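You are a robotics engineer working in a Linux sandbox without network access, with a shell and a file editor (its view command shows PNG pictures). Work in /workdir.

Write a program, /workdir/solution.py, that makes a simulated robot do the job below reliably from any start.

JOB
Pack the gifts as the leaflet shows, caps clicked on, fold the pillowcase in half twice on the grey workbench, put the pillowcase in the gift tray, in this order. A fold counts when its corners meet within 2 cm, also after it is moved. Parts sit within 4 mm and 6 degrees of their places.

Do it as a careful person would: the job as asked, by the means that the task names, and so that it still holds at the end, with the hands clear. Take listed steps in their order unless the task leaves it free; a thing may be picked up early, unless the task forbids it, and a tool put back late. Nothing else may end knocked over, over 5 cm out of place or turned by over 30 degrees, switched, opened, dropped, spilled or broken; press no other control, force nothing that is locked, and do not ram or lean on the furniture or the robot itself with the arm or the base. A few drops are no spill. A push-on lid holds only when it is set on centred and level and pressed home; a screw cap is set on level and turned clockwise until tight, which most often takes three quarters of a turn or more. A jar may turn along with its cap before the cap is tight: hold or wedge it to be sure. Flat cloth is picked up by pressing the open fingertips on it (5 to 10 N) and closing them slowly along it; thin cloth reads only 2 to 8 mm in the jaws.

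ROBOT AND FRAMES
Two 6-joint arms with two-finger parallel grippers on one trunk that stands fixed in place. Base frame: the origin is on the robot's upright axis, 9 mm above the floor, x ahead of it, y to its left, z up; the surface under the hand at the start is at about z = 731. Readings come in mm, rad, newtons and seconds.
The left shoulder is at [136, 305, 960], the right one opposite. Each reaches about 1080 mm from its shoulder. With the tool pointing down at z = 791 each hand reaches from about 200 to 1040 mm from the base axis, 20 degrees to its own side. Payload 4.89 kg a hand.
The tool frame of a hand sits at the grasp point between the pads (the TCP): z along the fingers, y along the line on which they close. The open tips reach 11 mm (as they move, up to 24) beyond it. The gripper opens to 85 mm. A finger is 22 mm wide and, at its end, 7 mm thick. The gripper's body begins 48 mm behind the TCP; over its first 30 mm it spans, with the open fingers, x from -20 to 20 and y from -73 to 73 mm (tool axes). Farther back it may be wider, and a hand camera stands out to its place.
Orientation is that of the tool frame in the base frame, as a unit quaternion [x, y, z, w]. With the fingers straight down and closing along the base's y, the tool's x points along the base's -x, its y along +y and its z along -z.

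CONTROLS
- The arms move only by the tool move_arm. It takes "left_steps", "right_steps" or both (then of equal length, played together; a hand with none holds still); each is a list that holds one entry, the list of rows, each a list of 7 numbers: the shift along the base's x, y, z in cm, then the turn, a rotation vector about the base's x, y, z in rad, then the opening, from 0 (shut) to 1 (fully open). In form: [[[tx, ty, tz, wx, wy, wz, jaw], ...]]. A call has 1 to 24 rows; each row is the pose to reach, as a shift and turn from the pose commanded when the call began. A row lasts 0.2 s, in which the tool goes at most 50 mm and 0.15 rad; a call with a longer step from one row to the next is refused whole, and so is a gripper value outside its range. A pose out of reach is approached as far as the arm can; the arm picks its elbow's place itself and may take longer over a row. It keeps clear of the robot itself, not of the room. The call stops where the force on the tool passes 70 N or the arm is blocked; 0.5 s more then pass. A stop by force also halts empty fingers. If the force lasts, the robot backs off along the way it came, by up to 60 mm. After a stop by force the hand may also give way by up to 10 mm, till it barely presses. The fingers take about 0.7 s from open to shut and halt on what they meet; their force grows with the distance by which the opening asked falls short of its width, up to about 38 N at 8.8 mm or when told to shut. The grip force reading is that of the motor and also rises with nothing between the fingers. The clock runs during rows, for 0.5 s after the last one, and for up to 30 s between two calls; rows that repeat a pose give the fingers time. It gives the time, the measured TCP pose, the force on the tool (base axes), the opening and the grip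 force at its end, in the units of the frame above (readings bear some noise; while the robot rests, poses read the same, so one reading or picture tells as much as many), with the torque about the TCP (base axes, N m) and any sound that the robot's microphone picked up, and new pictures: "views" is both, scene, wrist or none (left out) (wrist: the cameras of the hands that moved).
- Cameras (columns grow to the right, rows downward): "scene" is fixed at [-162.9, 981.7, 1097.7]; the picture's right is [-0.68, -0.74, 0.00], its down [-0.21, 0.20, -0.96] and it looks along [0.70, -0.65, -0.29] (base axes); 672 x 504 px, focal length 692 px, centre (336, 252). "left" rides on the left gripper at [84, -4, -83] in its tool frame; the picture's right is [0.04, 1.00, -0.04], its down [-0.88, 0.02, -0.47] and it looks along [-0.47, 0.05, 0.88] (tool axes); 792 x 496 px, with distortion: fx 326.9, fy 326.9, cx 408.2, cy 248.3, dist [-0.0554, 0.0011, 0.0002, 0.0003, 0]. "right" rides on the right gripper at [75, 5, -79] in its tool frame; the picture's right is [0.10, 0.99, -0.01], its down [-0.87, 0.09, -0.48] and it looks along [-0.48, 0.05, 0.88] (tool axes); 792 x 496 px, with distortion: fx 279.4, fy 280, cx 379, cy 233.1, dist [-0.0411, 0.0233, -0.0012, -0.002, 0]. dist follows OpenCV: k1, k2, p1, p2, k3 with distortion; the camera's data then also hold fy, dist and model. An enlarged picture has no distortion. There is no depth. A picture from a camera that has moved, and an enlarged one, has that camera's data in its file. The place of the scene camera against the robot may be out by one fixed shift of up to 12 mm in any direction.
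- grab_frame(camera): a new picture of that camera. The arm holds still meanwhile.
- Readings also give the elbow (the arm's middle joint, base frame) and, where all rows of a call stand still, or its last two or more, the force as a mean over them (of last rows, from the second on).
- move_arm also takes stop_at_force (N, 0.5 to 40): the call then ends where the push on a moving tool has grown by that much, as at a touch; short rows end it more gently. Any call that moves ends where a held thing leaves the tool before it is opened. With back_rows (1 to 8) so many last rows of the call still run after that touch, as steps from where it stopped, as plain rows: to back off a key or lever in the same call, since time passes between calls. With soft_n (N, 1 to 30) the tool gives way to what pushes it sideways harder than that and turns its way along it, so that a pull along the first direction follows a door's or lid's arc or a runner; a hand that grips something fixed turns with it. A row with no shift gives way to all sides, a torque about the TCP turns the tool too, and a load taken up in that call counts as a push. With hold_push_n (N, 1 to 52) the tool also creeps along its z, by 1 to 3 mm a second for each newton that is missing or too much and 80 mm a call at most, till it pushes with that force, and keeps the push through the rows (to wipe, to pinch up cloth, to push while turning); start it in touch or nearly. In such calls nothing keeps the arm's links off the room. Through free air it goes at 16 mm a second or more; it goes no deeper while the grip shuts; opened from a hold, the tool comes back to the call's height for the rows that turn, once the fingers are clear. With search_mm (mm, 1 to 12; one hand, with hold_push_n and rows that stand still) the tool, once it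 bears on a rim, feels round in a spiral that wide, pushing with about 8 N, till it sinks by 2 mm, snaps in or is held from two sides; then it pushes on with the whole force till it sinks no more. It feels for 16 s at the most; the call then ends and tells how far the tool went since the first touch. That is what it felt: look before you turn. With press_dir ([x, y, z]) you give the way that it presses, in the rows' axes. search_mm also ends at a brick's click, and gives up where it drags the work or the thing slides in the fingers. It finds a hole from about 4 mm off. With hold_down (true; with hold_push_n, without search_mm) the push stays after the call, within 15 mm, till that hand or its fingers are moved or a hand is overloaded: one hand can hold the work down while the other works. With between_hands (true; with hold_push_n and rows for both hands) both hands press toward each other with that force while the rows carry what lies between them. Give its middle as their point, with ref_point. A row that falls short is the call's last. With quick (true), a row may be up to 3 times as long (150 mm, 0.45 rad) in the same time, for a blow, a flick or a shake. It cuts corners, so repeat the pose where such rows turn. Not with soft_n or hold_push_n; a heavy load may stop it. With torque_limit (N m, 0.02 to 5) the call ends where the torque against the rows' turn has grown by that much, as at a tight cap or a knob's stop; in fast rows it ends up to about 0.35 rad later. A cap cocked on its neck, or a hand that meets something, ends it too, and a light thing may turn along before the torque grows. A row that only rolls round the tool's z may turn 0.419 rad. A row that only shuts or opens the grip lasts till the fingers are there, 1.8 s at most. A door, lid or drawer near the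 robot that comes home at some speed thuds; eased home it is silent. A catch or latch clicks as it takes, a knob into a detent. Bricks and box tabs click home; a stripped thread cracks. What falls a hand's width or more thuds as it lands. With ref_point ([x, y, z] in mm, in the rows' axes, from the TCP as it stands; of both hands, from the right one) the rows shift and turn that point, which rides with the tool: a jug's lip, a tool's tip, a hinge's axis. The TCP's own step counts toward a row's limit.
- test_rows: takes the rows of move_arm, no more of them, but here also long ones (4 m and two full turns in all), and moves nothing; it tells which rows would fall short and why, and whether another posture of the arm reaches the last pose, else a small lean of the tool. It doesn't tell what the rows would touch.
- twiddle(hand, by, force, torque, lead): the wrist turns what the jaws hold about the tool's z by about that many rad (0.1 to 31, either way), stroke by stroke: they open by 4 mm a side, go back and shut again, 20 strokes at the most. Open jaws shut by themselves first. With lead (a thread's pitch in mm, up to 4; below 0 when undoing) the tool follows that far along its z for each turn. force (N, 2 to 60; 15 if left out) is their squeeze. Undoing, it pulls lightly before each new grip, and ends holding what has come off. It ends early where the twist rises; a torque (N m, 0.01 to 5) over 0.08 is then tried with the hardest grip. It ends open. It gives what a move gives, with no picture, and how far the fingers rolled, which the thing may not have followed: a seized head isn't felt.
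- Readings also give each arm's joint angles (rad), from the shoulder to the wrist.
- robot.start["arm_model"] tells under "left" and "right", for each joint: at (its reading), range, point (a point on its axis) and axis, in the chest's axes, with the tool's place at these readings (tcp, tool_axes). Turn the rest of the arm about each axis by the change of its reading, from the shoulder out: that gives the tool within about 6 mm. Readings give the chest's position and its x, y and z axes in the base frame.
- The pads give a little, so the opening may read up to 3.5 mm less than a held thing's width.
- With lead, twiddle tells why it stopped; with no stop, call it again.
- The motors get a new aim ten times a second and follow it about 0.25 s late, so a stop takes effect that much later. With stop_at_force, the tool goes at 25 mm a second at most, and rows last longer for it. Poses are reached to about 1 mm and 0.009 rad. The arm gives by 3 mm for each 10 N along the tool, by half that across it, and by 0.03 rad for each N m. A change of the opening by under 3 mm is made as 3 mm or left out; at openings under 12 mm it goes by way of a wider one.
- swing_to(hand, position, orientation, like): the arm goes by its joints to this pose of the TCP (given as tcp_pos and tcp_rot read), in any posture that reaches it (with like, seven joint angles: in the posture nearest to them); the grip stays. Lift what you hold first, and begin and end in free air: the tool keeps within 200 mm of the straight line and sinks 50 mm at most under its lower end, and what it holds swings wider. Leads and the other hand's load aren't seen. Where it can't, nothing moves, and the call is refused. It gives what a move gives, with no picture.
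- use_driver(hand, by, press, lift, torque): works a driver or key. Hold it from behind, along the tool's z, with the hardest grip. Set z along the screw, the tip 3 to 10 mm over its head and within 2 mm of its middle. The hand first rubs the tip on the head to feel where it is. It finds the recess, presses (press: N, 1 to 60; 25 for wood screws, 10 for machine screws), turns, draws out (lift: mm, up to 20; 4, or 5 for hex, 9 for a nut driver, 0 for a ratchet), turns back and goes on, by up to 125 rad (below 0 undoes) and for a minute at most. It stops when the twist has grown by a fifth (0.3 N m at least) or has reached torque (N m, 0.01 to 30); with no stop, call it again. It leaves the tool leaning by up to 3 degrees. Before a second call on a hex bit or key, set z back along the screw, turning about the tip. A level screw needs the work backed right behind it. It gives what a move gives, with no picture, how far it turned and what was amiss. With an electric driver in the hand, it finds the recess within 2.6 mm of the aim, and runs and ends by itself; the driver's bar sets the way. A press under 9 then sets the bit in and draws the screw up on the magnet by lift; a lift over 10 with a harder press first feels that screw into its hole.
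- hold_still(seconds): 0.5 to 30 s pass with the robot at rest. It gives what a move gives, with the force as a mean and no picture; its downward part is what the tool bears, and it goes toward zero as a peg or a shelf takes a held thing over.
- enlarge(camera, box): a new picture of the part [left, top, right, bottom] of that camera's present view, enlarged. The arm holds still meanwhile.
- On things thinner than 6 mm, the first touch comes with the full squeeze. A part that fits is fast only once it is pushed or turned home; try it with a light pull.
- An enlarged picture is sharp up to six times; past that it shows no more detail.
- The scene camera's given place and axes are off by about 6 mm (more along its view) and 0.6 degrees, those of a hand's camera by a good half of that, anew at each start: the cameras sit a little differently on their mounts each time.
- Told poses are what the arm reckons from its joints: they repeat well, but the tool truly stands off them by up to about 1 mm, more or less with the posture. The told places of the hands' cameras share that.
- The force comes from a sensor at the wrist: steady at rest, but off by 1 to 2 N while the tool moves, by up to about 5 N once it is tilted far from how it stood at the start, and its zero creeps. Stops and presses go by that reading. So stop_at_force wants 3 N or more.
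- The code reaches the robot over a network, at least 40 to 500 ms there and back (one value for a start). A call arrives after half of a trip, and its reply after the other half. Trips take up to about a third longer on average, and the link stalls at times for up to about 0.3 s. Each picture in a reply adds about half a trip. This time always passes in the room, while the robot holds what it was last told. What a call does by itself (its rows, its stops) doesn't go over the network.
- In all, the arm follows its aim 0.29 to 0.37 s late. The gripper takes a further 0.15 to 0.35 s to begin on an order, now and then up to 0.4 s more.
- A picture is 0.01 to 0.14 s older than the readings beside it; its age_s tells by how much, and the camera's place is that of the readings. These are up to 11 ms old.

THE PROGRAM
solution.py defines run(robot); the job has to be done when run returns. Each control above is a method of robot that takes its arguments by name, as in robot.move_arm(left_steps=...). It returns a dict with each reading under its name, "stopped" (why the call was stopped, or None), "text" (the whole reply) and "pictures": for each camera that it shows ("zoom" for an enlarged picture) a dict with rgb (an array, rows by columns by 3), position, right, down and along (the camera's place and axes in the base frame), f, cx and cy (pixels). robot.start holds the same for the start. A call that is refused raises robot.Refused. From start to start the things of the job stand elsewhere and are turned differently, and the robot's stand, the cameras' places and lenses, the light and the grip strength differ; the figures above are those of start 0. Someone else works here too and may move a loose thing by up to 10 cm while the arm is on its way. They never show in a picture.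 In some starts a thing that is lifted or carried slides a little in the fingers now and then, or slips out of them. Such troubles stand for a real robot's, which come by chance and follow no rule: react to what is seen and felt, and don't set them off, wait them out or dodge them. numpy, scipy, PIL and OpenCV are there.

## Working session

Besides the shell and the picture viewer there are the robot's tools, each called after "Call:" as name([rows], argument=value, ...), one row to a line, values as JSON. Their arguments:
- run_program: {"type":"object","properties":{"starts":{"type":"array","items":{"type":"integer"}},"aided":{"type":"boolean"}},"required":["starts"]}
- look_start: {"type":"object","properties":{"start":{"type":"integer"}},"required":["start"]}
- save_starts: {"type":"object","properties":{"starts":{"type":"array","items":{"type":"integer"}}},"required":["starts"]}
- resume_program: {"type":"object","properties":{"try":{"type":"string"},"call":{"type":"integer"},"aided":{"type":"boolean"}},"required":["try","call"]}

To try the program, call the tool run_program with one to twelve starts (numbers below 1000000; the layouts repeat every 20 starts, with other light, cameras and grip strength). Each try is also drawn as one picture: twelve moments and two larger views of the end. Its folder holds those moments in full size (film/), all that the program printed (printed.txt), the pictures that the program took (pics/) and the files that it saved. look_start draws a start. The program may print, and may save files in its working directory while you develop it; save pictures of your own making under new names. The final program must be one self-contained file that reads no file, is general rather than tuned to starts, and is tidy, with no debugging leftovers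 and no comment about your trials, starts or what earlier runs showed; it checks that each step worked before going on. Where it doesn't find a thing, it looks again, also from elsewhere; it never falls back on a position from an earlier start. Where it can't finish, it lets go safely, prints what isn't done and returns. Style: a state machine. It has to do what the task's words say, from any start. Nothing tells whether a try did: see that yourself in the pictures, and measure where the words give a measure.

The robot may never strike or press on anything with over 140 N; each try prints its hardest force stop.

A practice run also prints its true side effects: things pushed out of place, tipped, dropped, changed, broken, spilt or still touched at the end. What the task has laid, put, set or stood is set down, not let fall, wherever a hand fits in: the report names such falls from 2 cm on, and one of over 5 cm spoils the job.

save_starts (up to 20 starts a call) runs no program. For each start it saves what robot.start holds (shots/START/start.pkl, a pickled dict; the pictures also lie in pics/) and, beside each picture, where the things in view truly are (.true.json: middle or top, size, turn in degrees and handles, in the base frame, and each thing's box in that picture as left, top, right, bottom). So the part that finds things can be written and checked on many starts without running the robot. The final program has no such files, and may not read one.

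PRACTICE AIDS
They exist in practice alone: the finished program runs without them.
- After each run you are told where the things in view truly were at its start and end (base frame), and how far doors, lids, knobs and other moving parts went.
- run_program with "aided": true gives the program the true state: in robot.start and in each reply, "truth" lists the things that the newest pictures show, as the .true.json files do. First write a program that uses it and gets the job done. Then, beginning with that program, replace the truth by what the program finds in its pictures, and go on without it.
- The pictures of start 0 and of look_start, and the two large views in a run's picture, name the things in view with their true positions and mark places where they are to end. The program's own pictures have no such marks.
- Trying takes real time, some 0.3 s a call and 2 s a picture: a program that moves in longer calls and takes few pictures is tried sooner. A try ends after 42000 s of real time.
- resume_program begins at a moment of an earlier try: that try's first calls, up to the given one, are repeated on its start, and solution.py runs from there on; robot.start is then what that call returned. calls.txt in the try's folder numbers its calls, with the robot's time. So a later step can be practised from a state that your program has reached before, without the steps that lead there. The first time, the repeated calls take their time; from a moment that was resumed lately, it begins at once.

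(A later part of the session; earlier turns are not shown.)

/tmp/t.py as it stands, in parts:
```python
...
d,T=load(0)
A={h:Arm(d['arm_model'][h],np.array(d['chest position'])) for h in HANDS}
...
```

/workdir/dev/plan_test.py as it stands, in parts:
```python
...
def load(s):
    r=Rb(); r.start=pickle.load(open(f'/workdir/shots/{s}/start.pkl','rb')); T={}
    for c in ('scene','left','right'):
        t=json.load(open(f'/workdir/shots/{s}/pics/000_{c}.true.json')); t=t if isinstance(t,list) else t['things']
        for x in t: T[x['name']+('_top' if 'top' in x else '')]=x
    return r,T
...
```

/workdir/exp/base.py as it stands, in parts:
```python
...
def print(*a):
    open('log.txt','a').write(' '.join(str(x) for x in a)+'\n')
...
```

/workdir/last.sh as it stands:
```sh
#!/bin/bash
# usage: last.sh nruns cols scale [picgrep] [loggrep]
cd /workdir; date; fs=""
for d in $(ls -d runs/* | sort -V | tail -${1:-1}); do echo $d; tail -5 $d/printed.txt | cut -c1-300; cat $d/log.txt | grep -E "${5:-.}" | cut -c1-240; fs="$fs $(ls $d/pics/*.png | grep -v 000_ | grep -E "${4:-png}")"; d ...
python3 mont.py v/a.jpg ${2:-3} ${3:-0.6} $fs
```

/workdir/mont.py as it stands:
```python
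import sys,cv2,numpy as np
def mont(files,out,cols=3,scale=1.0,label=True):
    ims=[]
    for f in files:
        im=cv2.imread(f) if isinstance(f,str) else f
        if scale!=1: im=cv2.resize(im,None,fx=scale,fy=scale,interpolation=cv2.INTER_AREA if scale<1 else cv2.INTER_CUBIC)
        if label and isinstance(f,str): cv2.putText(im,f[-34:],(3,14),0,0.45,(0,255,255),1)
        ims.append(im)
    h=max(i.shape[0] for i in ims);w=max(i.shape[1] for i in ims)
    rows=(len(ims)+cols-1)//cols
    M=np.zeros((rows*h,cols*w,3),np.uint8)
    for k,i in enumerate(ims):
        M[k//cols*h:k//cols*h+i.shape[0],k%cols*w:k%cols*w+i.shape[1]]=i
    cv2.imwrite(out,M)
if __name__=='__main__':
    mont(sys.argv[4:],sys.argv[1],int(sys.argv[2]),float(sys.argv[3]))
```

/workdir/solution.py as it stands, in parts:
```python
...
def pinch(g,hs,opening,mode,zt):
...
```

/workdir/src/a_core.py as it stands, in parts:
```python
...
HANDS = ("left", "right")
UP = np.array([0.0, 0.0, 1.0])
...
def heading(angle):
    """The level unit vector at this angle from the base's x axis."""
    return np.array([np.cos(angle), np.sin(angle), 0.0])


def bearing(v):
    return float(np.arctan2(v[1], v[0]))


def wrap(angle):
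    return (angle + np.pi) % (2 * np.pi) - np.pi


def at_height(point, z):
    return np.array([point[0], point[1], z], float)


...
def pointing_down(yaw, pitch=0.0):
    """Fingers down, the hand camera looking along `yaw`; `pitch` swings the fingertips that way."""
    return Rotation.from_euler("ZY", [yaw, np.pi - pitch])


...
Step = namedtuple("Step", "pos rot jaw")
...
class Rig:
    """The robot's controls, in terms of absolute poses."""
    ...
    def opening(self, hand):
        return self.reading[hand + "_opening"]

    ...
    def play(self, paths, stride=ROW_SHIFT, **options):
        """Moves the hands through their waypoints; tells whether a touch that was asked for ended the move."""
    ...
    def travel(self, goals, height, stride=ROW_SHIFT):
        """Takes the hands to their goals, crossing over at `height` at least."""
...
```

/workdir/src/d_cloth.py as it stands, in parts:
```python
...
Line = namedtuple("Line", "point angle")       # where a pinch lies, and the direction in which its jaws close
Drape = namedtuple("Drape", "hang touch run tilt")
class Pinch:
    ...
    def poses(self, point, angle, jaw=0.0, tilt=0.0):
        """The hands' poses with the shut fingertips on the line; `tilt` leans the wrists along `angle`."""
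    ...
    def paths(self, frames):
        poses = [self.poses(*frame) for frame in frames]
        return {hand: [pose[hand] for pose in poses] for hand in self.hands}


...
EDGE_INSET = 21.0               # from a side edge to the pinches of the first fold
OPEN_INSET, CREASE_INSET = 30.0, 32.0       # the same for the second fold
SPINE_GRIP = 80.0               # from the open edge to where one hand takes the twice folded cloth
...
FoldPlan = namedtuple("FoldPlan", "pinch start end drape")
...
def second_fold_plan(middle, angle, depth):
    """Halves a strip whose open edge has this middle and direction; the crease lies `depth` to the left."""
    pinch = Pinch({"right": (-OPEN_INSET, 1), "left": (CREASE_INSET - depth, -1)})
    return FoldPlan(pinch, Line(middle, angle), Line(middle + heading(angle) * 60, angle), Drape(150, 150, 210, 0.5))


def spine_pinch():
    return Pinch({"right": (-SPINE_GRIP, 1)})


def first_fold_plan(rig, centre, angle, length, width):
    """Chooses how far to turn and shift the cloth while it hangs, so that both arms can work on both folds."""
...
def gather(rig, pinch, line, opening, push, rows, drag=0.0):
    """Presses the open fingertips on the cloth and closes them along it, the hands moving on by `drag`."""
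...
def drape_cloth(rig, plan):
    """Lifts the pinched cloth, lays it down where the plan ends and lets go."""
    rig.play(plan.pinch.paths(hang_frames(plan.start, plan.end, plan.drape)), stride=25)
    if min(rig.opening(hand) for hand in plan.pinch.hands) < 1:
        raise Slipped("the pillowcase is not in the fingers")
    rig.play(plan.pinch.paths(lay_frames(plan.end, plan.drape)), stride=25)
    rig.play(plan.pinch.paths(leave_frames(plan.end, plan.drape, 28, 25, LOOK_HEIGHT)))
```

```bash
cd /workdir && cat > dev/h_base.py <<'EOF'


# ---- dev harness
import time
np.set_printoptions(precision=1, suppress=True, linewidth=170)
def log(*a):
    open('log.txt','a').write(' '.join(str(x) for x in a)+'\n')
class Spy:
    """wraps the robot: logs every call and keeps the truth"""
    def __init__(s,robot):
        s._r=robot; s.start=robot.start; s.Refused=robot.Refused; s.truth={}; s.n=0; s.t0=time.time(); s._take(robot.start); s.sc=robot.start['pictures'].get('scene')
    def _take(s,r):
        for t in r.get('truth') or []: s.truth[t['name']+('_top' if 'top' in t else '')]=t
    def __getattr__(s,name):
        f=getattr(s._r,name)
        def call(**kw):
            r=f(**kw); s.n+=1; s._take(r)
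            hs=[h for h in HANDS if h+'_steps' in kw or kw.get('hand')==h] or (HANDS if name=='hold_still' else [])
            if 'left_tcp_pos' in r:
                opt={k:v for k,v in kw.items() if not k.endswith('_steps')}
                extra={k:v for k,v in r.items() if not k.startswith(('left','right','chest')) and k not in('text','pictures','truth','time_s','stopped','arm_model')}
                log(f"  [{s.n}] t={r['time_s']} real={time.time()-s.t0:.0f}",opt or '',*[f"{h[0]}:{r[h+'_tcp_pos']} F{r[h+'_contact_force']} o{r[h+'_opening']} g{r[h+'_gripper_force']}" for h in hs],(r['stopped'] or '')[:200],extra or '')
            return r
        return call
    def scene_zoom(s,p,half):
        if s.sc is None: s.sc=s.grab_frame(camera='scene')['pictures']['scene']
        c=s.sc; d=np.array(p)-c['position']; z=d@c['along']
        u=c['cx']+c['f']*(d@c['right'])/z; v=c['cy']+c['f']*(d@c['down'])/z; k=half*c['f']/z
        return s.enlarge(camera='scene',box=[int(b) for b in (max(0,u-k),max(0,v-k*.75),min(671,u+k),min(503,v+k*.75))])
    def corners(s): return np.array(s.truth['pillowcase']['own_corners'])
    def rep(s,tag,o,angle,at=None,half=160,cam=None):
        if cam: s.grab_frame(camera=cam)
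        else: s.scene_zoom(o if at is None else at,half)
        t=heading(angle); C=s.corners(); v=np.cross(UP,t); T=s.truth['pillowcase']
        D=np.linalg.norm(C[:,None]-C[None],axis=2)
        log('CL',tag,' '.join('(%d %d %d)'%(round((c-o)@t),round((c-o)@v),round(c[2]-o[2])) for c in C),'top',round(T['top_z']-o[2]),'open',T['lies_open'],'d03 %d d12 %d max %d'%(D[0,3],D[1,2],D.max()))
EOF
cat > dev/h_cloth.py <<'EOF'
def run(robot):
    spy=Spy(robot); rig=Rig(spy); T=spy.truth
    zt=T['grey workbench_top']['top'][2]; C=spy.corners(); c=at_height(C.mean(0),zt); a=bearing(C[2]+C[3]-C[0]-C[1])
    plan,m=first_fold_plan(rig,c,a,403,302); log('CL plan',round(m),round(np.degrees(wrap(plan.end.angle-plan.start.angle))))
    rig.travel(plan.pinch.poses(c+UP*100,plan.start.angle,48),zt+250)
    gather(rig,plan.pinch,plan.start,48,8,1); drape_cloth(rig,plan)
    t=plan.end.angle+np.pi/2; o=plan.end.point-heading(plan.end.angle)*201
    spy.rep('f1',o,t,plan.end.point-heading(plan.end.angle)*100,200)
    C=spy.corners(); A,B=(C[0]+C[3])/2,(C[1]+C[2])/2
    if A[0]>B[0]: A,B=B,A
    t=bearing(A-B); mid=at_height((A+B)/2,zt)-heading(t)*2
    plan=second_fold_plan(mid,t,201.5+5)
    rig.travel(plan.pinch.poses(mid+UP*100,t,75),zt+170)
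    gather(rig,plan.pinch,plan.start,75,6,6); J=[[rig.opening(h) for h in plan.pinch.hands]]
    for _ in range(2):
        if rig.opening('right')<6: break
        rig.play(plan.pinch.paths([(mid+UP*10,t,45)])); gather(rig,plan.pinch,plan.start,45,6,3); J.append([rig.opening(h) for h in plan.pinch.hands])
    log('CL jaws',J)
    drape_cloth(rig,plan); end=plan.end.point
    spy.rep('f2',end,t,end-heading(t)*30-heading(t+np.pi/2)*100)
    rig.travel({'left':Step(np.array([380,430,zt+300.]),pointing_down(0),85)},zt+200)
    def spine_line():
        C=spy.corners(); return Line(at_height(C.mean(0),zt)+heading(t)*(142+8-35),t)
    P=spine_pinch(); L=spine_line()
    rig.travel(P.poses(L.point+UP*100,t,70),zt+170)
    gather(rig,P,L,70,8,4,-35); L=Line(L.point-heading(t)*35,t)
    drape_cloth(rig,FoldPlan(P,L,L,Drape(140,140,182,.5)))
    spy.rep('settle %.1f'%0,L.point,t,L.point-heading(t)*30-heading(t+np.pi/2)*100); spy.grab_frame(camera='right')
    L=spine_line()
    rig.travel(P.poses(L.point+UP*100,t,70),zt+170)
    gather(rig,P,L,70,8,4,-35); L=Line(L.point-heading(t)*35,t)
    tr=T['gift tray_top']; ta=np.radians(tr['yaw']); ta=a+wrap(4*(ta-a))/4+np.pi/2
    o=np.array(tr['top']); E=Line(o+heading(ta)*22+heading(ta+np.pi/2)*100,ta)
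    drape_cloth(rig,FoldPlan(P,L,E,Drape(195,125,115,.5)))
    log('CL tray size',tr['size'])
    rig.travel({'right':Step(o+UP*260-heading(ta-np.pi/2)*30,pointing_down(ta-np.pi/2),85)},zt+200)
    spy.rep('tray',o,ta,cam='right')
EOF
sed -i 's/^OPEN_INSET, CREASE_INSET = 30.0, 32.0 /OPEN_INSET, CREASE_INSET = 35.0, 32.0 /' src/d_cloth.py
cat src/a_core.py src/d_cloth.py dev/h_base.py dev/h_cloth.py > solution.py
```

```text
(no output)
```

Call:
run_program(starts=[0,2,7,9,12,14], aided=true)

```text
start 0: the program ran to its end; ended at 103 s after 36 calls; force stops 0; side effects: none; picture: runs/020_start0/film.png
truly, at the start (base frame, mm): pillow mist bottle middle [692.0, 629.0, 791.0], turned -49.0 degrees; sleep balm jar middle [500.0, 507.0, 761.0], turned 4.0 degrees; lavender oil bottle middle [606.0, 560.0, 779.0], turned 139.0 degrees; white spray cap middle [718.0, 522.0, 753.0], turned -111.0 degrees; balm lid middle [599.0, 443.0, 747.0], turned 126.0 degrees; pillowcase middle [688.0, 191.0, 731.0], its own corners [[452.0, 298.0, 732.0], [520.0, 4.0, 732.0], [914.0, 90.0, 733.0], [846.0, 383.0, 732.0]], 100% lying open; grey workbench top [865.0, 203.0, 731.0], turned -76.0 degrees; gift tray top [715.0, -178.0, 735.0], turned -76.0 degrees; small gift board middle [616.0, 522.0, 735.0], turned -65.0 degrees
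truly, at the end (base frame, mm): pillow mist bottle middle [692.0, 629.0, 791.0], turned -49.0 degrees; sleep balm jar middle [500.0, 507.0, 761.0], turned 4.0 degrees; lavender oil bottle middle [606.0, 560.0, 779.0], turned 139.0 degrees; white spray cap middle [718.0, 522.0, 753.0], turned -111.0 degrees; balm lid middle [599.0, 443.0, 747.0], turned 126.0 degrees; pillowcase middle [691.0, -182.0, 745.0], its own corners [[637.0, -282.0, 736.0], [630.0, -275.0, 736.0], [659.0, -258.0, 736.0], [644.0, -271.0, 742.0]], 22% lying open; grey workbench top [865.0, 203.0, 731.0], turned -76.0 degrees; gift tray top [715.0, -178.0, 735.0], turned -76.0 degrees; gift tray middle [753.0, -169.0, 751.0], turned -76.0 degrees; small gift board middle [616.0, 522.0, 735.0], turned -65.0 degrees

start 2: the program ran to its end; ended at 103 s after 36 calls; force stops 0; side effects: none; picture: runs/020_start2/film.png
truly, at the start (base frame, mm): pillow mist bottle middle [635.0, 298.0, 797.0], turned -36.0 degrees; sleep balm jar middle [423.0, 363.0, 765.0], turned 90.0 degrees; lavender oil bottle middle [471.0, 255.0, 786.0], turned 107.0 degrees; white spray cap middle [612.0, 198.0, 761.0], turned 61.0 degrees; balm lid middle [395.0, 218.0, 755.0], turned -38.0 degrees; pillowcase middle [519.0, -63.0, 740.0], its own corners [[335.0, 120.0, 740.0], [295.0, -179.0, 740.0], [694.0, -237.0, 741.0], [734.0, 61.0, 740.0]], 100% lying open; grey workbench top [688.0, -114.0, 739.0], turned -97.0 degrees; gift tray top [415.0, -418.0, 743.0], turned -97.0 degrees; gift set leaflet middle [905.0, -176.0, 870.0], turned -117.0 degrees; small gift board middle [497.0, 267.0, 743.0], turned -97.0 degrees; gift tray middle [453.0, -423.0, 758.0], turned -97.0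 degrees
truly, at the end (base frame, mm): pillow mist bottle middle [635.0, 298.0, 797.0], turned -36.0 degrees; sleep balm jar middle [423.0, 363.0, 765.0], turned 90.0 degrees; lavender oil bottle middle [471.0, 255.0, 786.0], turned 107.0 degrees; white spray cap middle [612.0, 198.0, 761.0], turned 61.0 degrees; balm lid middle [395.0, 218.0, 755.0], turned -38.0 degrees; pillowcase middle [405.0, -430.0, 755.0], its own corners [[313.0, -487.0, 744.0], [345.0, -502.0, 744.0], [340.0, -492.0, 744.0], [312.0, -473.0, 746.0]], 21% lying open; grey workbench top [688.0, -114.0, 739.0], turned -97.0 degrees; gift tray top [415.0, -418.0, 743.0], turned -97.0 degrees; gift tray middle [453.0, -423.0, 758.0], turned -97.0 degrees; small gift board middle [497.0, 267.0, 743.0], turned -97.0 degrees

start 7: the program ran to its end; ended at 112 s after 37 calls; force stops 0; side effects: none; picture: runs/020_start7/film.png
truly, at the start (base frame, mm): pillow mist bottle middle [569.0, 178.0, 799.0], turned -91.0 degrees; sleep balm jar middle [641.0, 262.0, 775.0], turned 179.0 degrees; lavender oil bottle middle [754.0, 289.0, 793.0], turned 111.0 degrees; white spray cap middle [703.0, 269.0, 766.0], turned -61.0 degrees; balm lid middle [818.0, 185.0, 759.0], turned -177.0 degrees; pillowcase middle [695.0, -99.0, 744.0], its own corners [[519.0, 90.0, 744.0], [468.0, -207.0, 744.0], [864.0, -280.0, 745.0], [915.0, 17.0, 744.0]], 100% lying open; grey workbench top [862.0, -156.0, 743.0], turned -99.0 degrees; gift tray top [575.0, -449.0, 747.0], turned -99.0 degrees; small gift board middle [769.0, 232.0, 747.0], turned -91.0 degrees; gift tray middle [617.0, -456.0, 764.0], turned -99.0 degrees
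truly, at the end (base frame, mm): pillow mist bottle middle [569.0, 178.0, 799.0], turned -91.0 degrees; sleep balm jar middle [641.0, 262.0, 775.0], turned 179.0 degrees; lavender oil bottle middle [754.0, 289.0, 793.0], turned 111.0 degrees; white spray cap middle [703.0, 269.0, 766.0], turned -61.0 degrees; balm lid middle [818.0, 185.0, 759.0], turned -177.0 degrees; pillowcase middle [573.0, -470.0, 763.0], its own corners [[431.0, -519.0, 750.0], [466.0, -500.0, 750.0], [601.0, -377.0, 750.0], [603.0, -346.0, 749.0]], 29% lying open; grey workbench top [862.0, -156.0, 743.0], turned -99.0 degrees; gift tray top [575.0, -449.0, 747.0], turned -99.0 degrees; gift tray middle [617.0, -456.0, 764.0], turned -99.0 degrees

start 9: the program ran to its end; ended at 107 s after 37 calls; force stops 0; side effects: none; picture: runs/020_start9/film.png
truly, at the start (base frame, mm): pillow mist bottle middle [771.0, 96.0, 799.0], turned 62.0 degrees; sleep balm jar middle [652.0, 238.0, 776.0], turned 154.0 degrees; lavender oil bottle middle [814.0, 312.0, 760.0], turned 167.0 degrees; white spray cap middle [843.0, 134.0, 767.0], turned 100.0 degrees; balm lid middle [687.0, 149.0, 760.0], turned 57.0 degrees; pillowcase middle [689.0, -140.0, 745.0], its own corners [[530.0, 64.0, 745.0], [453.0, -227.0, 745.0], [841.0, -335.0, 746.0], [918.0, -44.0, 745.0]], 100% lying open; grey workbench top [850.0, -212.0, 744.0], turned -104.0 degrees; gift tray top [538.0, -478.0, 748.0], turned -104.0 degrees; gift tray middle [578.0, -488.0, 765.0], turned -104.0 degrees; small gift board middle [749.0, 192.0, 748.0], turned -104.0 degrees
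truly, at the end (base frame, mm): pillow mist bottle middle [771.0, 96.0, 799.0], turned 62.0 degrees; sleep balm jar middle [652.0, 238.0, 776.0], turned 154.0 degrees; lavender oil bottle middle [814.0, 312.0, 760.0], turned 167.0 degrees; white spray cap middle [843.0, 134.0, 767.0], turned 100.0 degrees; balm lid middle [687.0, 149.0, 760.0], turned 57.0 degrees; pillowcase middle [531.0, -466.0, 755.0], its own corners [[416.0, -502.0, 749.0], [420.0, -503.0, 755.0], [424.0, -518.0, 749.0], [426.0, -505.0, 751.0]], 26% lying open; grey workbench top [850.0, -212.0, 744.0], turned -104.0 degrees; gift tray top [538.0, -478.0, 748.0], turned -104.0 degrees; gift tray middle [578.0, -488.0, 765.0], turned -104.0 degrees

start 12: the program ran to its end; ended at 108 s after 36 calls; force stops 0; side effects: none; picture: runs/020_start12/film.png
truly, at the start (base frame, mm): pillow mist bottle middle [539.0, 95.0, 803.0], turned -4.0 degrees; sleep balm jar middle [502.0, 199.0, 772.0], turned 177.0 degrees; lavender oil bottle middle [641.0, 201.0, 790.0], turned -66.0 degrees; white spray cap middle [751.0, 102.0, 763.0], turned -3.0 degrees; balm lid middle [798.0, 147.0, 756.0], turned -66.0 degrees; pillowcase middle [602.0, -167.0, 740.0], its own corners [[441.0, 35.0, 740.0], [367.0, -257.0, 740.0], [756.0, -361.0, 742.0], [830.0, -69.0, 740.0]], 100% lying open; grey workbench top [764.0, -238.0, 740.0], turned -104.0 degrees; gift tray top [453.0, -507.0, 744.0], turned -104.0 degrees; small gift board middle [649.0, 142.0, 744.0], turned -92.0 degrees; gift set leaflet middle [958.0, -319.0, 874.0], turned -104.0 degrees; gift tray middle [495.0, -517.0, 761.0], turned -104.0 degrees
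truly, at the end (base frame, mm): pillow mist bottle middle [539.0, 95.0, 803.0], turned -4.0 degrees; sleep balm jar middle [502.0, 199.0, 772.0], turned 177.0 degrees; lavender oil bottle middle [641.0, 201.0, 790.0], turned -66.0 degrees; white spray cap middle [751.0, 102.0, 763.0], turned -3.0 degrees; balm lid middle [798.0, 147.0, 756.0], turned -66.0 degrees; pillowcase middle [432.0, -505.0, 756.0], its own corners [[349.0, -542.0, 745.0], [330.0, -542.0, 745.0], [336.0, -575.0, 745.0], [359.0, -563.0, 745.0]], 22% lying open; grey workbench top [764.0, -238.0, 740.0], turned -104.0 degrees; gift tray top [453.0, -507.0, 744.0], turned -104.0 degrees; gift tray middle [495.0, -517.0, 761.0], turned -104.0 degrees

start 14: the program ran to its end; ended at 101 s after 36 calls; force stops 0; side effects: none; picture: runs/020_start14/film.png
truly, at the start (base frame, mm): pillow mist bottle middle [717.0, 475.0, 809.0], turned 6.0 degrees; sleep balm jar middle [439.0, 389.0, 776.0], turned 74.0 degrees; lavender oil bottle middle [626.0, 459.0, 797.0], turned 33.0 degrees; white spray cap middle [514.0, 507.0, 772.0], turned -22.0 degrees; balm lid middle [444.0, 532.0, 766.0], turned -106.0 degrees; pillowcase middle [692.0, 160.0, 750.0], its own corners [[456.0, 266.0, 750.0], [524.0, -27.0, 750.0], [917.0, 59.0, 752.0], [849.0, 353.0, 750.0]], 100% lying open; grey workbench top [868.0, 172.0, 750.0], turned -76.0 degrees; gift tray top [720.0, -208.0, 753.0], turned -76.0 degrees; small gift board middle [574.0, 502.0, 754.0], turned -77.0 degrees; gift tray middle [758.0, -199.0, 769.0], turned -76.0 degrees
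truly, at the end (base frame, mm): pillow mist bottle middle [717.0, 475.0, 809.0], turned 6.0 degrees; sleep balm jar middle [439.0, 389.0, 776.0], turned 74.0 degrees; lavender oil bottle middle [626.0, 459.0, 797.0], turned 33.0 degrees; white spray cap middle [514.0, 507.0, 772.0], turned -22.0 degrees; balm lid middle [444.0, 532.0, 766.0], turned -106.0 degrees; pillowcase middle [704.0, -216.0, 764.0], its own corners [[630.0, -303.0, 757.0], [652.0, -315.0, 758.0], [648.0, -320.0, 754.0], [642.0, -285.0, 761.0]], 24% lying open; grey workbench top [868.0, 172.0, 750.0], turned -76.0 degrees; gift tray top [720.0, -208.0, 753.0], turned -76.0 degrees; gift tray middle [758.0, -199.0, 769.0], turned -76.0 degrees; small gift board middle [574.0, 502.0, 754.0], turned -77.0 degrees
```

```bash
cd /workdir && ./last.sh 6 5 0.5 png CL
```

```text
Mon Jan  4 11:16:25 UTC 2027
runs/020_start0
CL plan 45 -74
CL f1 (-155 -23 1) (145 -20 1) (154 -19 3) (-148 -23 3) top 16 open 0.53 d03 7 d12 8 max 308
CL jaws [[5.5, 4.3]]
CL f2 (-117 2 2) (-113 -4 1) (-110 3 1) (-104 -2 6) top 29 open 0.27 d03 13 d12 8 max 13
CL settle 0.0 (-94 -7 1) (-94 -14 1) (-95 -41 1) (-84 -9 3) top 34 open 0.23 d03 10 d12 26 max 34
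CL tray size [214.0, 247.0]
CL tray (-82 101 1) (-74 106 1) (-64 74 1) (-73 91 7) top 39 open 0.22 d03 14 d12 33 max 33
runs/020_start2
CL plan 45 -66
CL f1 (-154 -22 1) (145 -21 1) (153 -17 3) (-149 -22 3) top 16 open 0.53 d03 5 d12 8 max 306
CL jaws [[4.5, 8.7]]
CL f2 (-119 -7 3) (-114 -6 2) (-107 2 1) (-106 -6 6) top 34 open 0.26 d03 13 d12 9 max 15
CL settle 0.0 (-86 6 1) (-96 -7 2) (-98 -8 1) (-73 7 4) top 42 open 0.23 d03 13 d12 2 max 29
CL tray size [205.0, 238.0]
CL tray (-81 93 1) (-92 59 1) (-83 65 1) (-67 96 3) top 46 open 0.21 d03 14 d12 11 max 43
runs/020_start7
CL plan 42 82
CL f1 (152 -20 3) (-149 -20 3) (-150 -23 1) (151 -26 1) top 14 open 0.53 d03 6 d12 4 max 302
CL jaws [[3.7, 7.0]]
CL f2 (-107 10 1) (-119 -2 6) (-121 -12 2) (-113 1 3) top 19 open 0.28 d03 11 d12 11 max 26
CL settle 0.0 (-113 31 1) (-92 -3 4) (-84 -22 1) (-71 -12 1) top 44 open 0.27 d03 59 d12 21 max 61
CL tray size [228.0, 264.0]
CL tray (-92 131 3) (-67 100 3) (75 -14 3) (106 -12 2) top 57 open 0.29 d03 243 d12 182 max 243
runs/020_start9
CL plan 45 82
CL f1 (154 -20 3) (-148 -17 3) (-150 -21 1) (152 -25 1) top 15 open 0.53 d03 6 d12 4 max 303
CL jaws [[4.6, 3.4]]
CL f2 (-113 2 1) (-123 -6 6) (-131 -12 1) (-115 -6 3) top 37 open 0.27 d03 8 d12 11 max 22
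CL settle 0.0 (-86 5 1) (-93 0 6) (-107 -9 1) (-91 -9 3) top 30 open 0.27 d03 14 d12 17 max 25
CL tray size [227.0, 263.0]
CL tray (-53 113 1) (-53 108 7) (-66 101 1) (-53 102 3) top 33 open 0.26 d03 10 d12 16 max 17
runs/020_start12
CL plan 45 66
CL f1 (153 -21 2) (-148 -19 2) (-151 -20 0) (150 -24 0) top 12 open 0.53 d03 4 d12 3 max 303
CL jaws [[3.6, 6.8]]
CL f2 (-103 9 0) (-117 -6 3) (-144 -23 0) (-113 0 2) top 20 open 0.29 d03 13 d12 32 max 52
CL settle 0.0 (-102 -23 0) (-91 -3 4) (-120 -19 0) (-98 -16 2) top 38 open 0.22 d03 8 d12 32 max 32
CL tray size [229.0, 265.0]
CL tray (-59 92 1) (-64 111 1) (-94 97 1) (-77 78 1) top 41 open 0.22 d03 23 d12 33 max 35
runs/020_start14
CL plan 45 -74
CL f1 (-157 -22 0) (144 -20 0) (151 -17 3) (-151 -22 2) top 16 open 0.53 d03 7 d12 8 max 308
CL jaws [[4.8, 3.2]]
CL f2 (-112 -1 3) (-111 3 1) (-106 8 0) (-102 -3 7) top 29 open 0.27 d03 11 d12 7 max 13
CL settle 0.0 (-94 -2 2) (-116 -22 2) (-114 -10 0) (-83 -10 5) top 45 open 0.23 d03 14 d12 11 max 34
CL tray size [208.0, 241.0]
CL tray (-70 110 4) (-87 92 5) (-91 97 1) (-56 94 8) top 51 open 0.24 d03 22 d12 7 max 36
```

View /workdir/v/a.jpg

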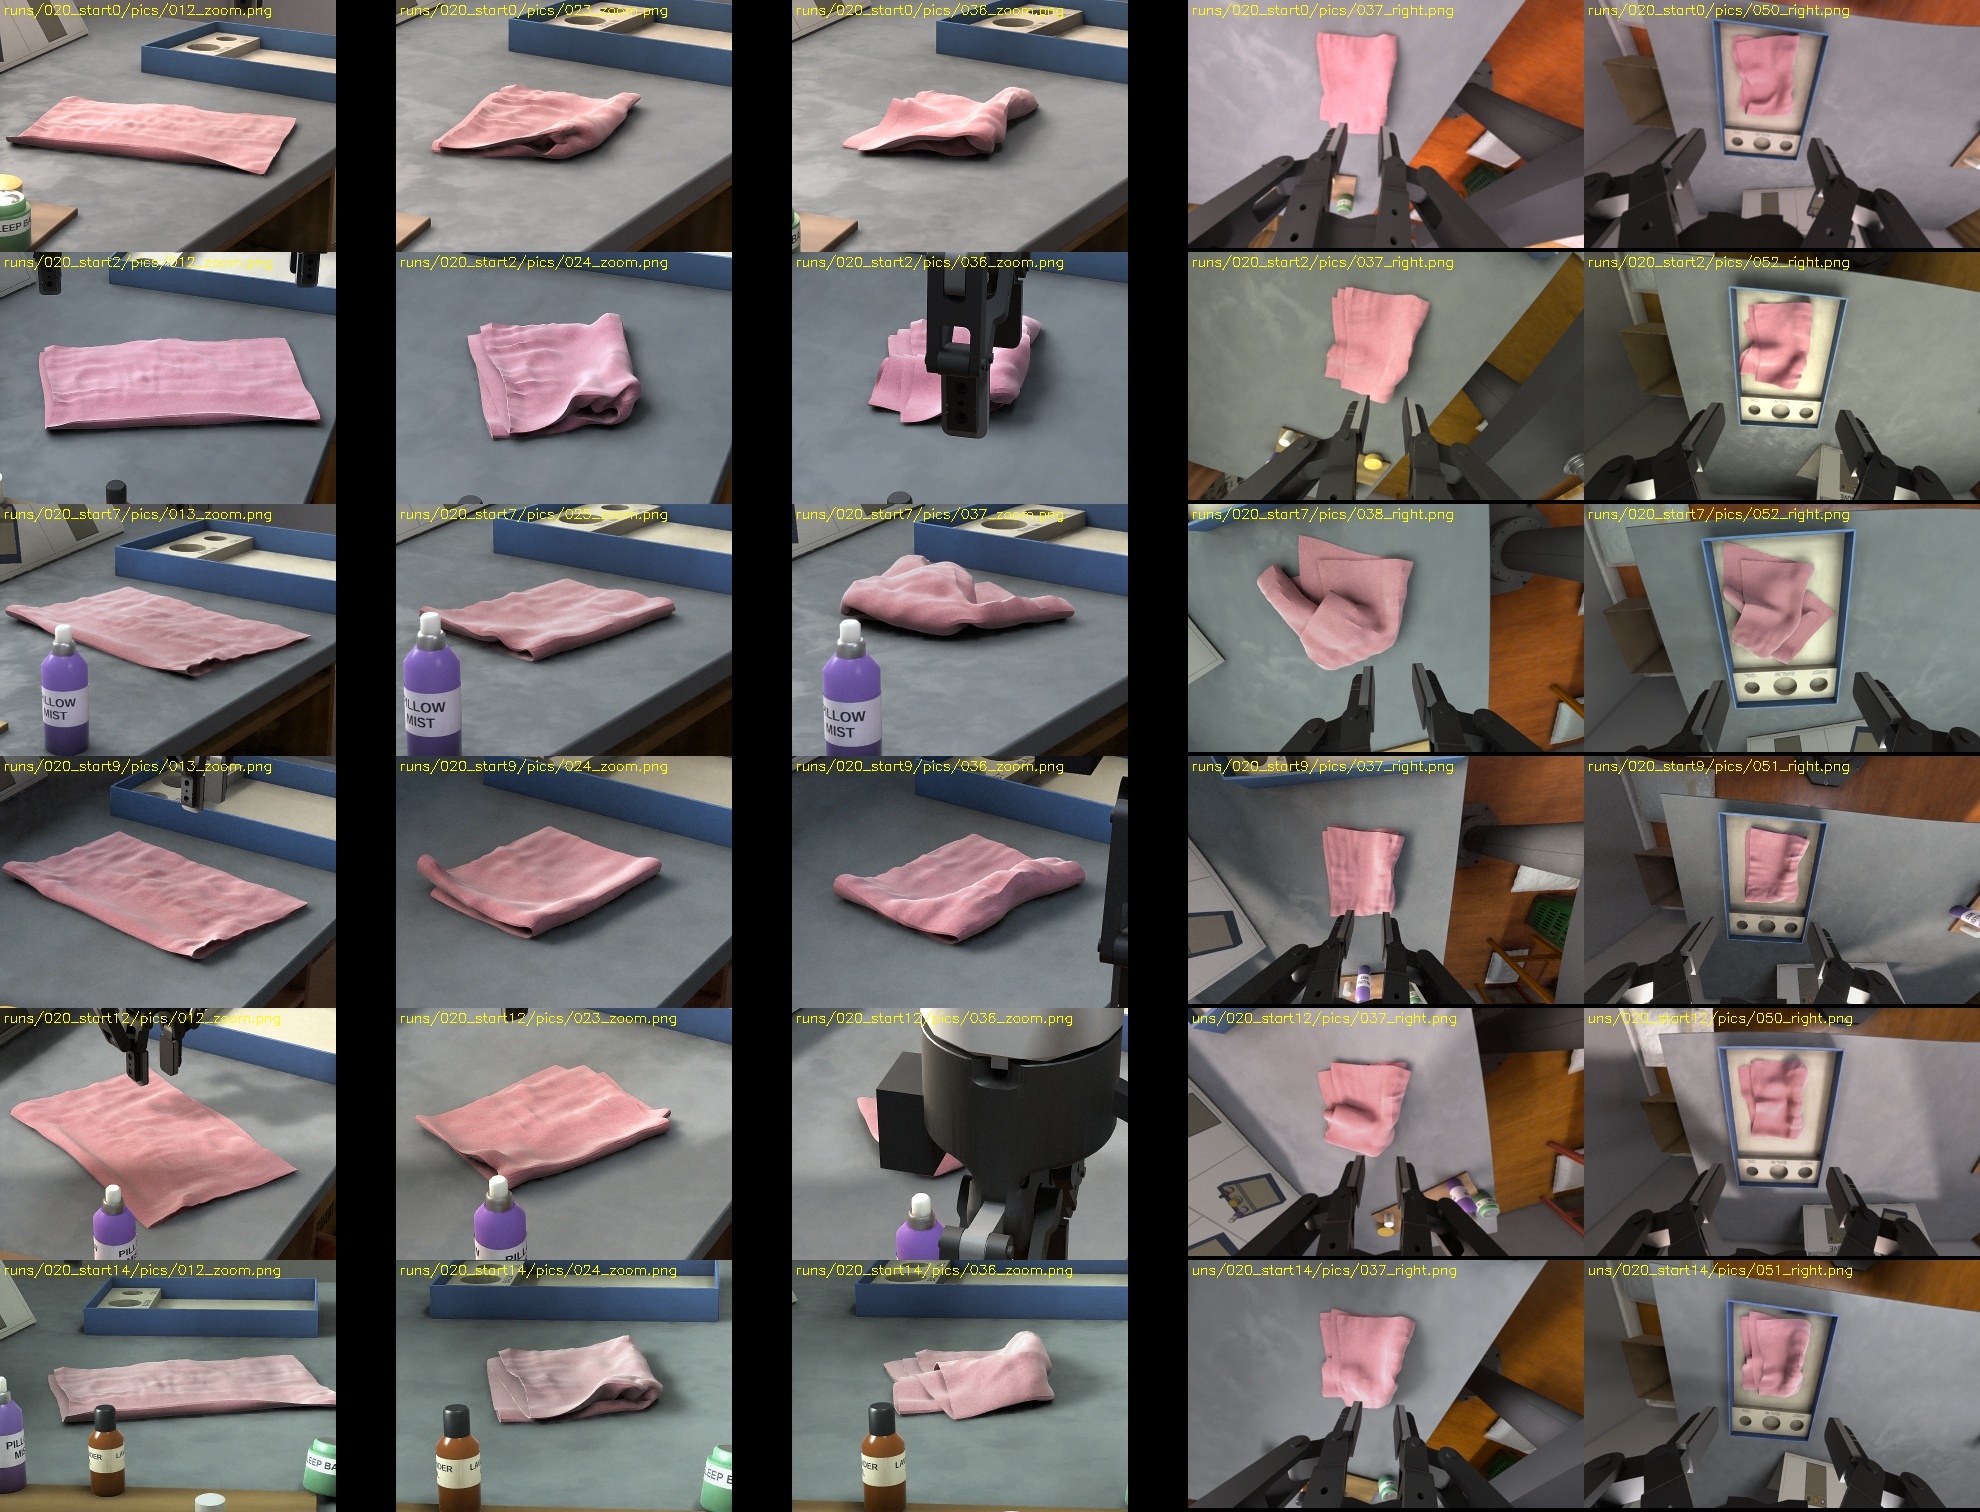

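```bash
cd /workdir && sed -n 1,40p runs/020_start0/calls.txt | cut -c1-150; grep -v CL runs/020_start0/log.txt | sed -n 8,26p | cut -c1-220
```

```text
1 4.8 s move_arm
2 6.4 s move_arm
3 13.2 s move_arm
4 14.2 s move_arm
5 19.6 s move_arm
6 23.8 s move_arm
7 26.8 s move_arm
8 27.0 s enlarge
9 30.7 s move_arm
10 32.3 s move_arm
11 42.3 s move_arm
12 43.3 s move_arm
13 46.9 s move_arm
14 51.1 s move_arm
15 54.0 s move_arm
16 54.2 s enlarge
17 57.1 s move_arm
18 59.1 s move_arm
19 60.7 s move_arm
20 63.9 s move_arm
21 65.5 s move_arm
22 69.1 s move_arm
23 73.3 s move_arm
24 76.3 s move_arm
25 76.5 s enlarge
26 76.7 s grab_frame
27 78.8 s move_arm
28 80.4 s move_arm
29 84.4 s move_arm
30 86.1 s move_arm
31 91.7 s move_arm
32 93.3 s move_arm
33 97.8 s move_arm
34 100.8 s move_arm
35 102.8 s move_arm
36 103.0 s grab_frame
  [9] t=30.7 real=94  l:[625.4, 244.8, 856.2] F[0.4, -0.6, 0.2] o75.7 g0.1 r:[692.7, 122.8, 855.7] F[0.5, -0.1, 0.0] o75.3 g0.0  
  [10] t=32.3 real=97  l:[625.5, 244.4, 758.1] F[0.3, -0.4, 0.5] o75.7 g0.1 r:[692.8, 123.2, 758.2] F[0.7, -0.4, 0.0] o75.3 g0.1  
  [11] t=42.3 real=161 {'hold_push_n': 6} l:[625.7, 244.9, 757.4] F[0.9, -1.7, 5.5] o7.4 g30.8 r:[693.6, 123.6, 757.1] F[1.3, 1.3, 5.8] o5.5 g6.3  
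  [12] t=43.3 real=170  l:[626.0, 244.5, 763.0] F[1.3, -2.0, 2.6] o4.3 g20.3 r:[692.7, 122.9, 759.3] F[0.0, 1.0, -0.2] o5.5 g6.8  
  [13] t=46.9 real=196  l:[746.2, 311.8, 901.5] F[2.0, -2.2, -0.5] o3.1 g37.9 r:[814.2, 189.2, 901.6] F[-0.7, 1.6, -0.6] o5.1 g6.2  
  [14] t=51.1 real=227  l:[563.8, 210.5, 765.0] F[2.7, -1.3, 2.5] o3.1 g37.4 r:[630.8, 88.2, 764.9] F[0.6, 1.5, -0.3] o5.1 g5.8  
  [15] t=54.0 real=240  l:[572.6, 215.7, 924.8] F[0.0, -0.5, -0.5] o28.5 g0.1 r:[640.9, 94.3, 925.2] F[0.4, -0.3, 0.1] o28.5 g0.1  
  [17] t=57.1 real=243  l:[380.3, 430.3, 1030.8] F[0.1, -0.7, -0.6] o85.0 g0.0  
  [18] t=59.1 real=244  r:[615.4, 131.3, 854.6] F[0.4, -0.6, -0.4] o70.6 g0.1  
  [19] t=60.7 real=245  r:[615.8, 131.4, 758.5] F[0.4, -0.6, 0.8] o70.6 g0.0  
  [20] t=63.9 real=264 {'hold_push_n': 8} r:[646.9, 149.6, 757.8] F[0.1, -1.2, 14.9] o11.7 g4.7  
  [21] t=65.5 real=278  r:[646.2, 148.3, 758.1] F[1.2, 0.2, 2.8] o4.3 g37.6  
  [22] t=69.1 real=307  r:[795.5, 230.8, 891.6] F[0.6, -0.4, -0.4] o3.9 g37.8  
  [23] t=73.3 real=337  r:[636.0, 142.8, 764.4] F[0.6, 0.0, -0.3] o3.9 g37.5  
  [24] t=76.3 real=347  r:[646.0, 148.3, 924.4] F[0.8, -0.1, -0.2] o28.1 g0.1  
  [27] t=78.8 real=350  r:[617.1, 151.9, 854.3] F[0.9, 0.1, -0.1] o71.0 g0.0  
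  [28] t=80.4 real=352  r:[617.0, 152.4, 758.3] F[0.4, -0.8, 0.7] o71.0 g0.0  
  [29] t=84.4 real=374 {'hold_push_n': 8} r:[649.6, 169.7, 757.6] F[-0.7, -3.6, 18.1] o6.6 g23.1  
  [30] t=86.1 real=390  r:[648.7, 169.3, 758.0] F[1.4, -1.2, 6.4] o4.3 g37.8  
```

```bash
cd /workdir && python3 -c "
import pickle,glob,numpy as np
for d in sorted(glob.glob('shots/*'),key=lambda x:int(x[6:])):
    s=pickle.load(open(d+'/start.pkl','rb')); print(d[6:],np.round(s['pictures']['scene']['position']).astype(int).tolist(),end='; ')
"; python3 -c "import mujoco" 2>&1 | tail -1; for d in $(ls -d runs/018* | sort -V); do grep -E "VAR|CL" $d/log.txt | grep -v CLOTH | cut -c1-170; done | head -70
```

```text
0 [-163, 982, 1098]; 1 [-114, 1222, 1252]; 2 [278, 1002, 1367]; 3 [-54, 924, 1288]; 4 [-99, 896, 1370]; 5 [139, 959, 1373]; 6 [672, 1428, 1153]; 7 [132, 913, 1121]; 8 [-56, 1076, 1158]; 9 [316, 912, 1306]; 10 [246, 1414, 1302]; 11 [-169, 921, 1106]; 12 [280, 860, 1408]; 13 [-109, 1063, 1114]; 14 [248, 1254, 1128]; 15 [-335, 1053, 1524]; 16 [184, -1143, 1246]; 17 [391, -1123, 1143]; 18 [302, -1156, 1274]; 19 [-509, 940, 1528]; 1008 [-141, 915, 1387]; 1028 [313, -1054, 1171]; 1048 [-187, 842, 1418]; 1068 [-36, -785, 1414]; 1088 [-44, -870, 1188]; 1108 [76, 1168, 1130]; 1128 [-368, 1181, 1447]; 1148 [98, -977, 1104]; 1168 [4, -841, 1360]; 1188 [-156, 887, 1402]; 1208 [-226, 1371, 1246]; 1228 [-306, 1333, 1150]; VAR 0 ((-3, (75, -45, -45), 6, 6, (25, 160)), (70, 8, 70, -8, -1, 0.5))
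CL f2 jaws [[3.8, 3.2]]
CL f2 done [3.8, 3.2] (-119 1 1) (-118 -18 0) (-107 -8 0) (-107 0 5) top 36 open 0.27 d03 13 d12 15 max 21
CL ca pinch (-93 5 0) (-90 -15 0) (-79 -4 0) (-81 4 5) top 39 open 0.21 d03 12 d12 15 max 21
CL ca done [9.9] (-89 16 4) (-86 5 2) (-86 12 0) (-76 14 7) top 28 open 0.26 d03 13 d12 6 max 14
VAR 1 ((-7, (75, -45, -45), 6, 6, (25, 160)), (70, 8, 70, -8, -1, 0))
CL f2 jaws [[4.0, 3.6]]
CL f2 done [3.6, 3.6] (-119 -1 0) (-139 -35 0) (-116 -17 0) (-105 -2 2) top 38 open 0.28 d03 13 d12 29 max 47
CL ca pinch (-77 15 0) (-99 -16 0) (-76 -1 0) (-63 12 8) top 40 open 0.21 d03 16 d12 27 max 46
CL ca done [6.1] (-58 21 0) (-71 2 0) (-45 13 0) (-45 16 4) top 34 open 0.24 d03 14 d12 28 max 30
VAR 2 ((-3, (60, 50, -45), 6, 4, (25, 160)), (55, 8, 70, -8, -1, 0.5))
CL f2 jaws [[10.8, 3.5], [10.5, 3.5], [9.2, 3.5]]
CL f2 pleat (-104 -13 0) (102 -5 1) (101 -2 3) (-92 -15 2) top 57 open 0.34 d03 12 d12 3 max 206
CL f2 done [9.2, 3.2] (-103 -13 3) (-98 -7 0) (-90 -2 0) (-89 -15 6) top 29 open 0.28 d03 14 d12 9 max 17
CL ca pinch (-113 -6 3) (-107 0 0) (-100 4 0) (-97 -9 6) top 28 open 0.23 d03 16 d12 8 max 16
CL ca done [6.8] (-101 12 4) (-106 1 1) (-104 4 0) (-91 4 6) top 30 open 0.24 d03 12 d12 3 max 16
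VAR 3 ((-3, (60, 50, -45), 10, 4, (25, 160)), (55, 8, 90, -8, -1, 0.5))
CL f2 jaws [[9.9, 6.1], [9.6, 3.2], [4.5, 4.8]]
CL f2 pleat (-116 -10 0) (105 -6 1) (103 -2 3) (-106 -15 2) top 53 open 0.35 d03 11 d12 4 max 220
CL f2 done [4.5, 3.2] (-118 -12 0) (-106 -15 0) (-95 -8 0) (-104 -14 6) top 28 open 0.27 d03 15 d12 13 max 23
CL ca pinch (-108 -4 3) (-100 -7 1) (-90 4 0) (-92 -5 6) top 45 open 0.22 d03 15 d12 15 max 20
CL ca done [5.8] (-107 -4 4) (-103 -12 1) (-102 -9 0) (-92 -3 7) top 39 open 0.22 d03 14 d12 3 max 15
VAR 4 ((-3, (70, 60, -45), 6, 6, (25, 160)), (85, 8, 90, -8, -1, 0.5))
CL f2 jaws [[3.9, 3.7], [3.9, 3.7]]
CL f2 pleat (-116 -13 0) (96 3 1) (99 4 3) (-91 -8 2) top 55 open 0.34 d03 24 d12 3 max 215
CL f2 done [3.9, 3.7] (-120 -18 0) (-93 -1 0) (-87 2 0) (-92 -9 5) top 27 open 0.28 d03 29 d12 7 max 38
CL ca pinch (-101 -16 0) (-75 2 1) (-68 5 0) (-74 -11 6) top 38 open 0.2 d03 28 d12 7 max 39
CL ca done [6.0] (-86 -9 4) (-90 -15 1) (-97 -24 0) (-59 -11 5) top 38 open 0.21 d03 27 d12 10 max 40
VAR 5 ((-3, (70, 40, -45), 6, 6, (25, 160)), (70, 4, 90, -8, -1, 0.8))
CL f2 jaws [[4.0, 3.6], [3.6, 3.2]]
CL f2 pleat (-116 -9 0) (113 2 1) (117 5 4) (-106 -8 3) top 40 open 0.4 d03 10 d12 5 max 233
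CL f2 done [3.6, 3.2] (-116 -14 3) (-106 -7 2) (-102 0 0) (-105 -13 7) top 34 open 0.26 d03 11 d12 8 max 19
CL ca pinch (-103 -11 4) (-91 -4 2) (-86 4 0) (-90 -11 7) top 42 open 0.2 d03 13 d12 9 max 22
CL ca done [7.6] (-95 -5 4) (-74 17 3) (-82 18 0) (-76 -3 7) top 35 open 0.26 d03 19 d12 8 max 30
VAR 6 ((-3, (75, -45, -45), 4, 6, (25, 160)), (70, 8, 50, -8, -1, 0.5))
CL f2 jaws [[4.1, 3.7]]
CL f2 done [4.1, 3.7] (-111 -16 1) (-105 -7 0) (-95 -2 0) (-99 -13 8) top 34 open 0.26 d03 14 d12 10 max 21
CL ca pinch (-94 -1 1) (-88 7 0) (-78 12 0) (-83 1 8) top 37 open 0.21 d03 13 d12 10 max 20
CL ca done [12.9] (-82 19 4) (-78 30 2) (-80 32 0) (-70 12 7) top 32 open 0.27 d03 14 d12 3 max 23
VAR 7 ((-3, (80, -45, -45), 6, 10, (25, 160)), (70, 14, 90, -8, -1, 0.5))
CL f2 jaws [[5.2, 3.6]]
CL f2 done [5.2, 3.2] (-117 1 0) (-116 -13 0) (-103 -6 0) (-103 -1 4) top 33 open 0.26 d03 14 d12 15 max 18
CL ca pinch (-91 5 0) (-91 -9 0) (-77 -1 0) (-77 3 4) top 43 open 0.22 d03 14 d12 15 max 18
CL ca done [4.9] (-80 7 2) (-80 -5 1) (-76 -3 0) (-75 -3 5) top 39 open 0.22 d03 12 d12 4 max 12
VAR 8 ((0, (75, -45, -45), 6, 6, (25, 160)), (70, 8, 70, -8, 0, 0.5))
CL f2 jaws [[11.7, 4.7], [3.9, 3.5]]
CL f2 pleat (-117 -1 0) (120 -8 2) (119 -6 4) (-101 -3 11) top 38 open 0.4 d03 19 d12 3 max 236
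CL f2 done [3.9, 3.5] (-116 2 1) (-116 -17 0) (-107 -8 0) (-108 -4 6) top 27 open 0.27 d03 11 d12 12 max 18
CL ca pinch (-91 9 2) (-92 -9 1) (-84 -1 0) (-79 2 6) top 42 open 0.22 d03 14 d12 11 max 18
CL ca done [8.6] (-90 14 5) (-84 6 2) (-87 8 0) (-75 11 7) top 26 open 0.27 d03 15 d12 3 max 15
VAR 9 ((-3, (75, -45, -45), 6, 6, (40, 175)), (85, 8, 70, -20, -1, 0.5))
CL f2 jaws [[4.4, 8.4]]
CL f2 done [4.4, 8.4] (-116 4 2) (-111 -8 2) (-105 0 0) (-103 2 6) top 25 open 0.27 d03 13 d12 9 max 13
CL ca pinch (-92 0 2) (-86 -11 2) (-80 -4 0) (-78 -1 6) top 44 open 0.21 d03 14 d12 9 max 14
CL ca done [6.4] (-85 12 1) (-86 -3 2) (-80 4 0) (-74 6 5) top 37 open 0.22 d03 12 d12 9 max 15
VAR 10 ((-3, (85, -45, -45), 5, 6, (25, 160)), (60, 8, 80, -8, -0.5, 0.8))
CL f2 jaws [[7.3, 4.0], [6.9, 4.0], [13.2, 5.9]]
CL f2 pleat (-86 4 0) (90 -4 1) (91 -1 3) (-72 1 2) top 53 open 0.31 d03 14 d12 3 max 176
CL f2 done [13.2, 3.6] (-95 -4 1) (-91 -11 0) (-79 -5 0) (-91 -16 5) top 27 open 0.26 d03 13 d12 13 max 17
CL ca pinch (-104 6 2) (-100 -1 0) (-88 5 0) (-98 -9 6) top 40 open 0.22 d03 16 d12 13 max 17
CL ca done [5.0] (-102 10 0) (-107 -8 2) (-108 -15 0) (-92 -1 5) top 32 open 0.23 d03 15 d12 7 max 26
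VAR 11 ((-3, (50, 50, 50), 8, 3, (25, 160)), (70, 8, 90, -8, -1, 0.5))
CL f2 jaws [[10.3, 2.7], [4.2, 3.4], [12.5, 4.2]]
CL f2 pleat (-105 -8 0) (101 0 1) (102 3 3) (-93 -9 2) top 45 open 0.35 d03 11 d12 3 max 206
CL f2 done [12.5, 4.2] (-109 -11 3) (-104 -7 1) (-96 1 0) (-97 -10 5) top 31 open 0.27 d03 12 d12 11 max 18
CL ca pinch (-94 -5 2) (-88 -1 1) (-81 7 0) (-82 -6 5) top 35 open 0.2 d03 13 d12 10 max 18
CL ca done [6.1] (-93 1 3) (-94 -5 2) (-96 -8 0) (-83 -3 5) top 34 open 0.23 d03 11 d12 3 max 15
```

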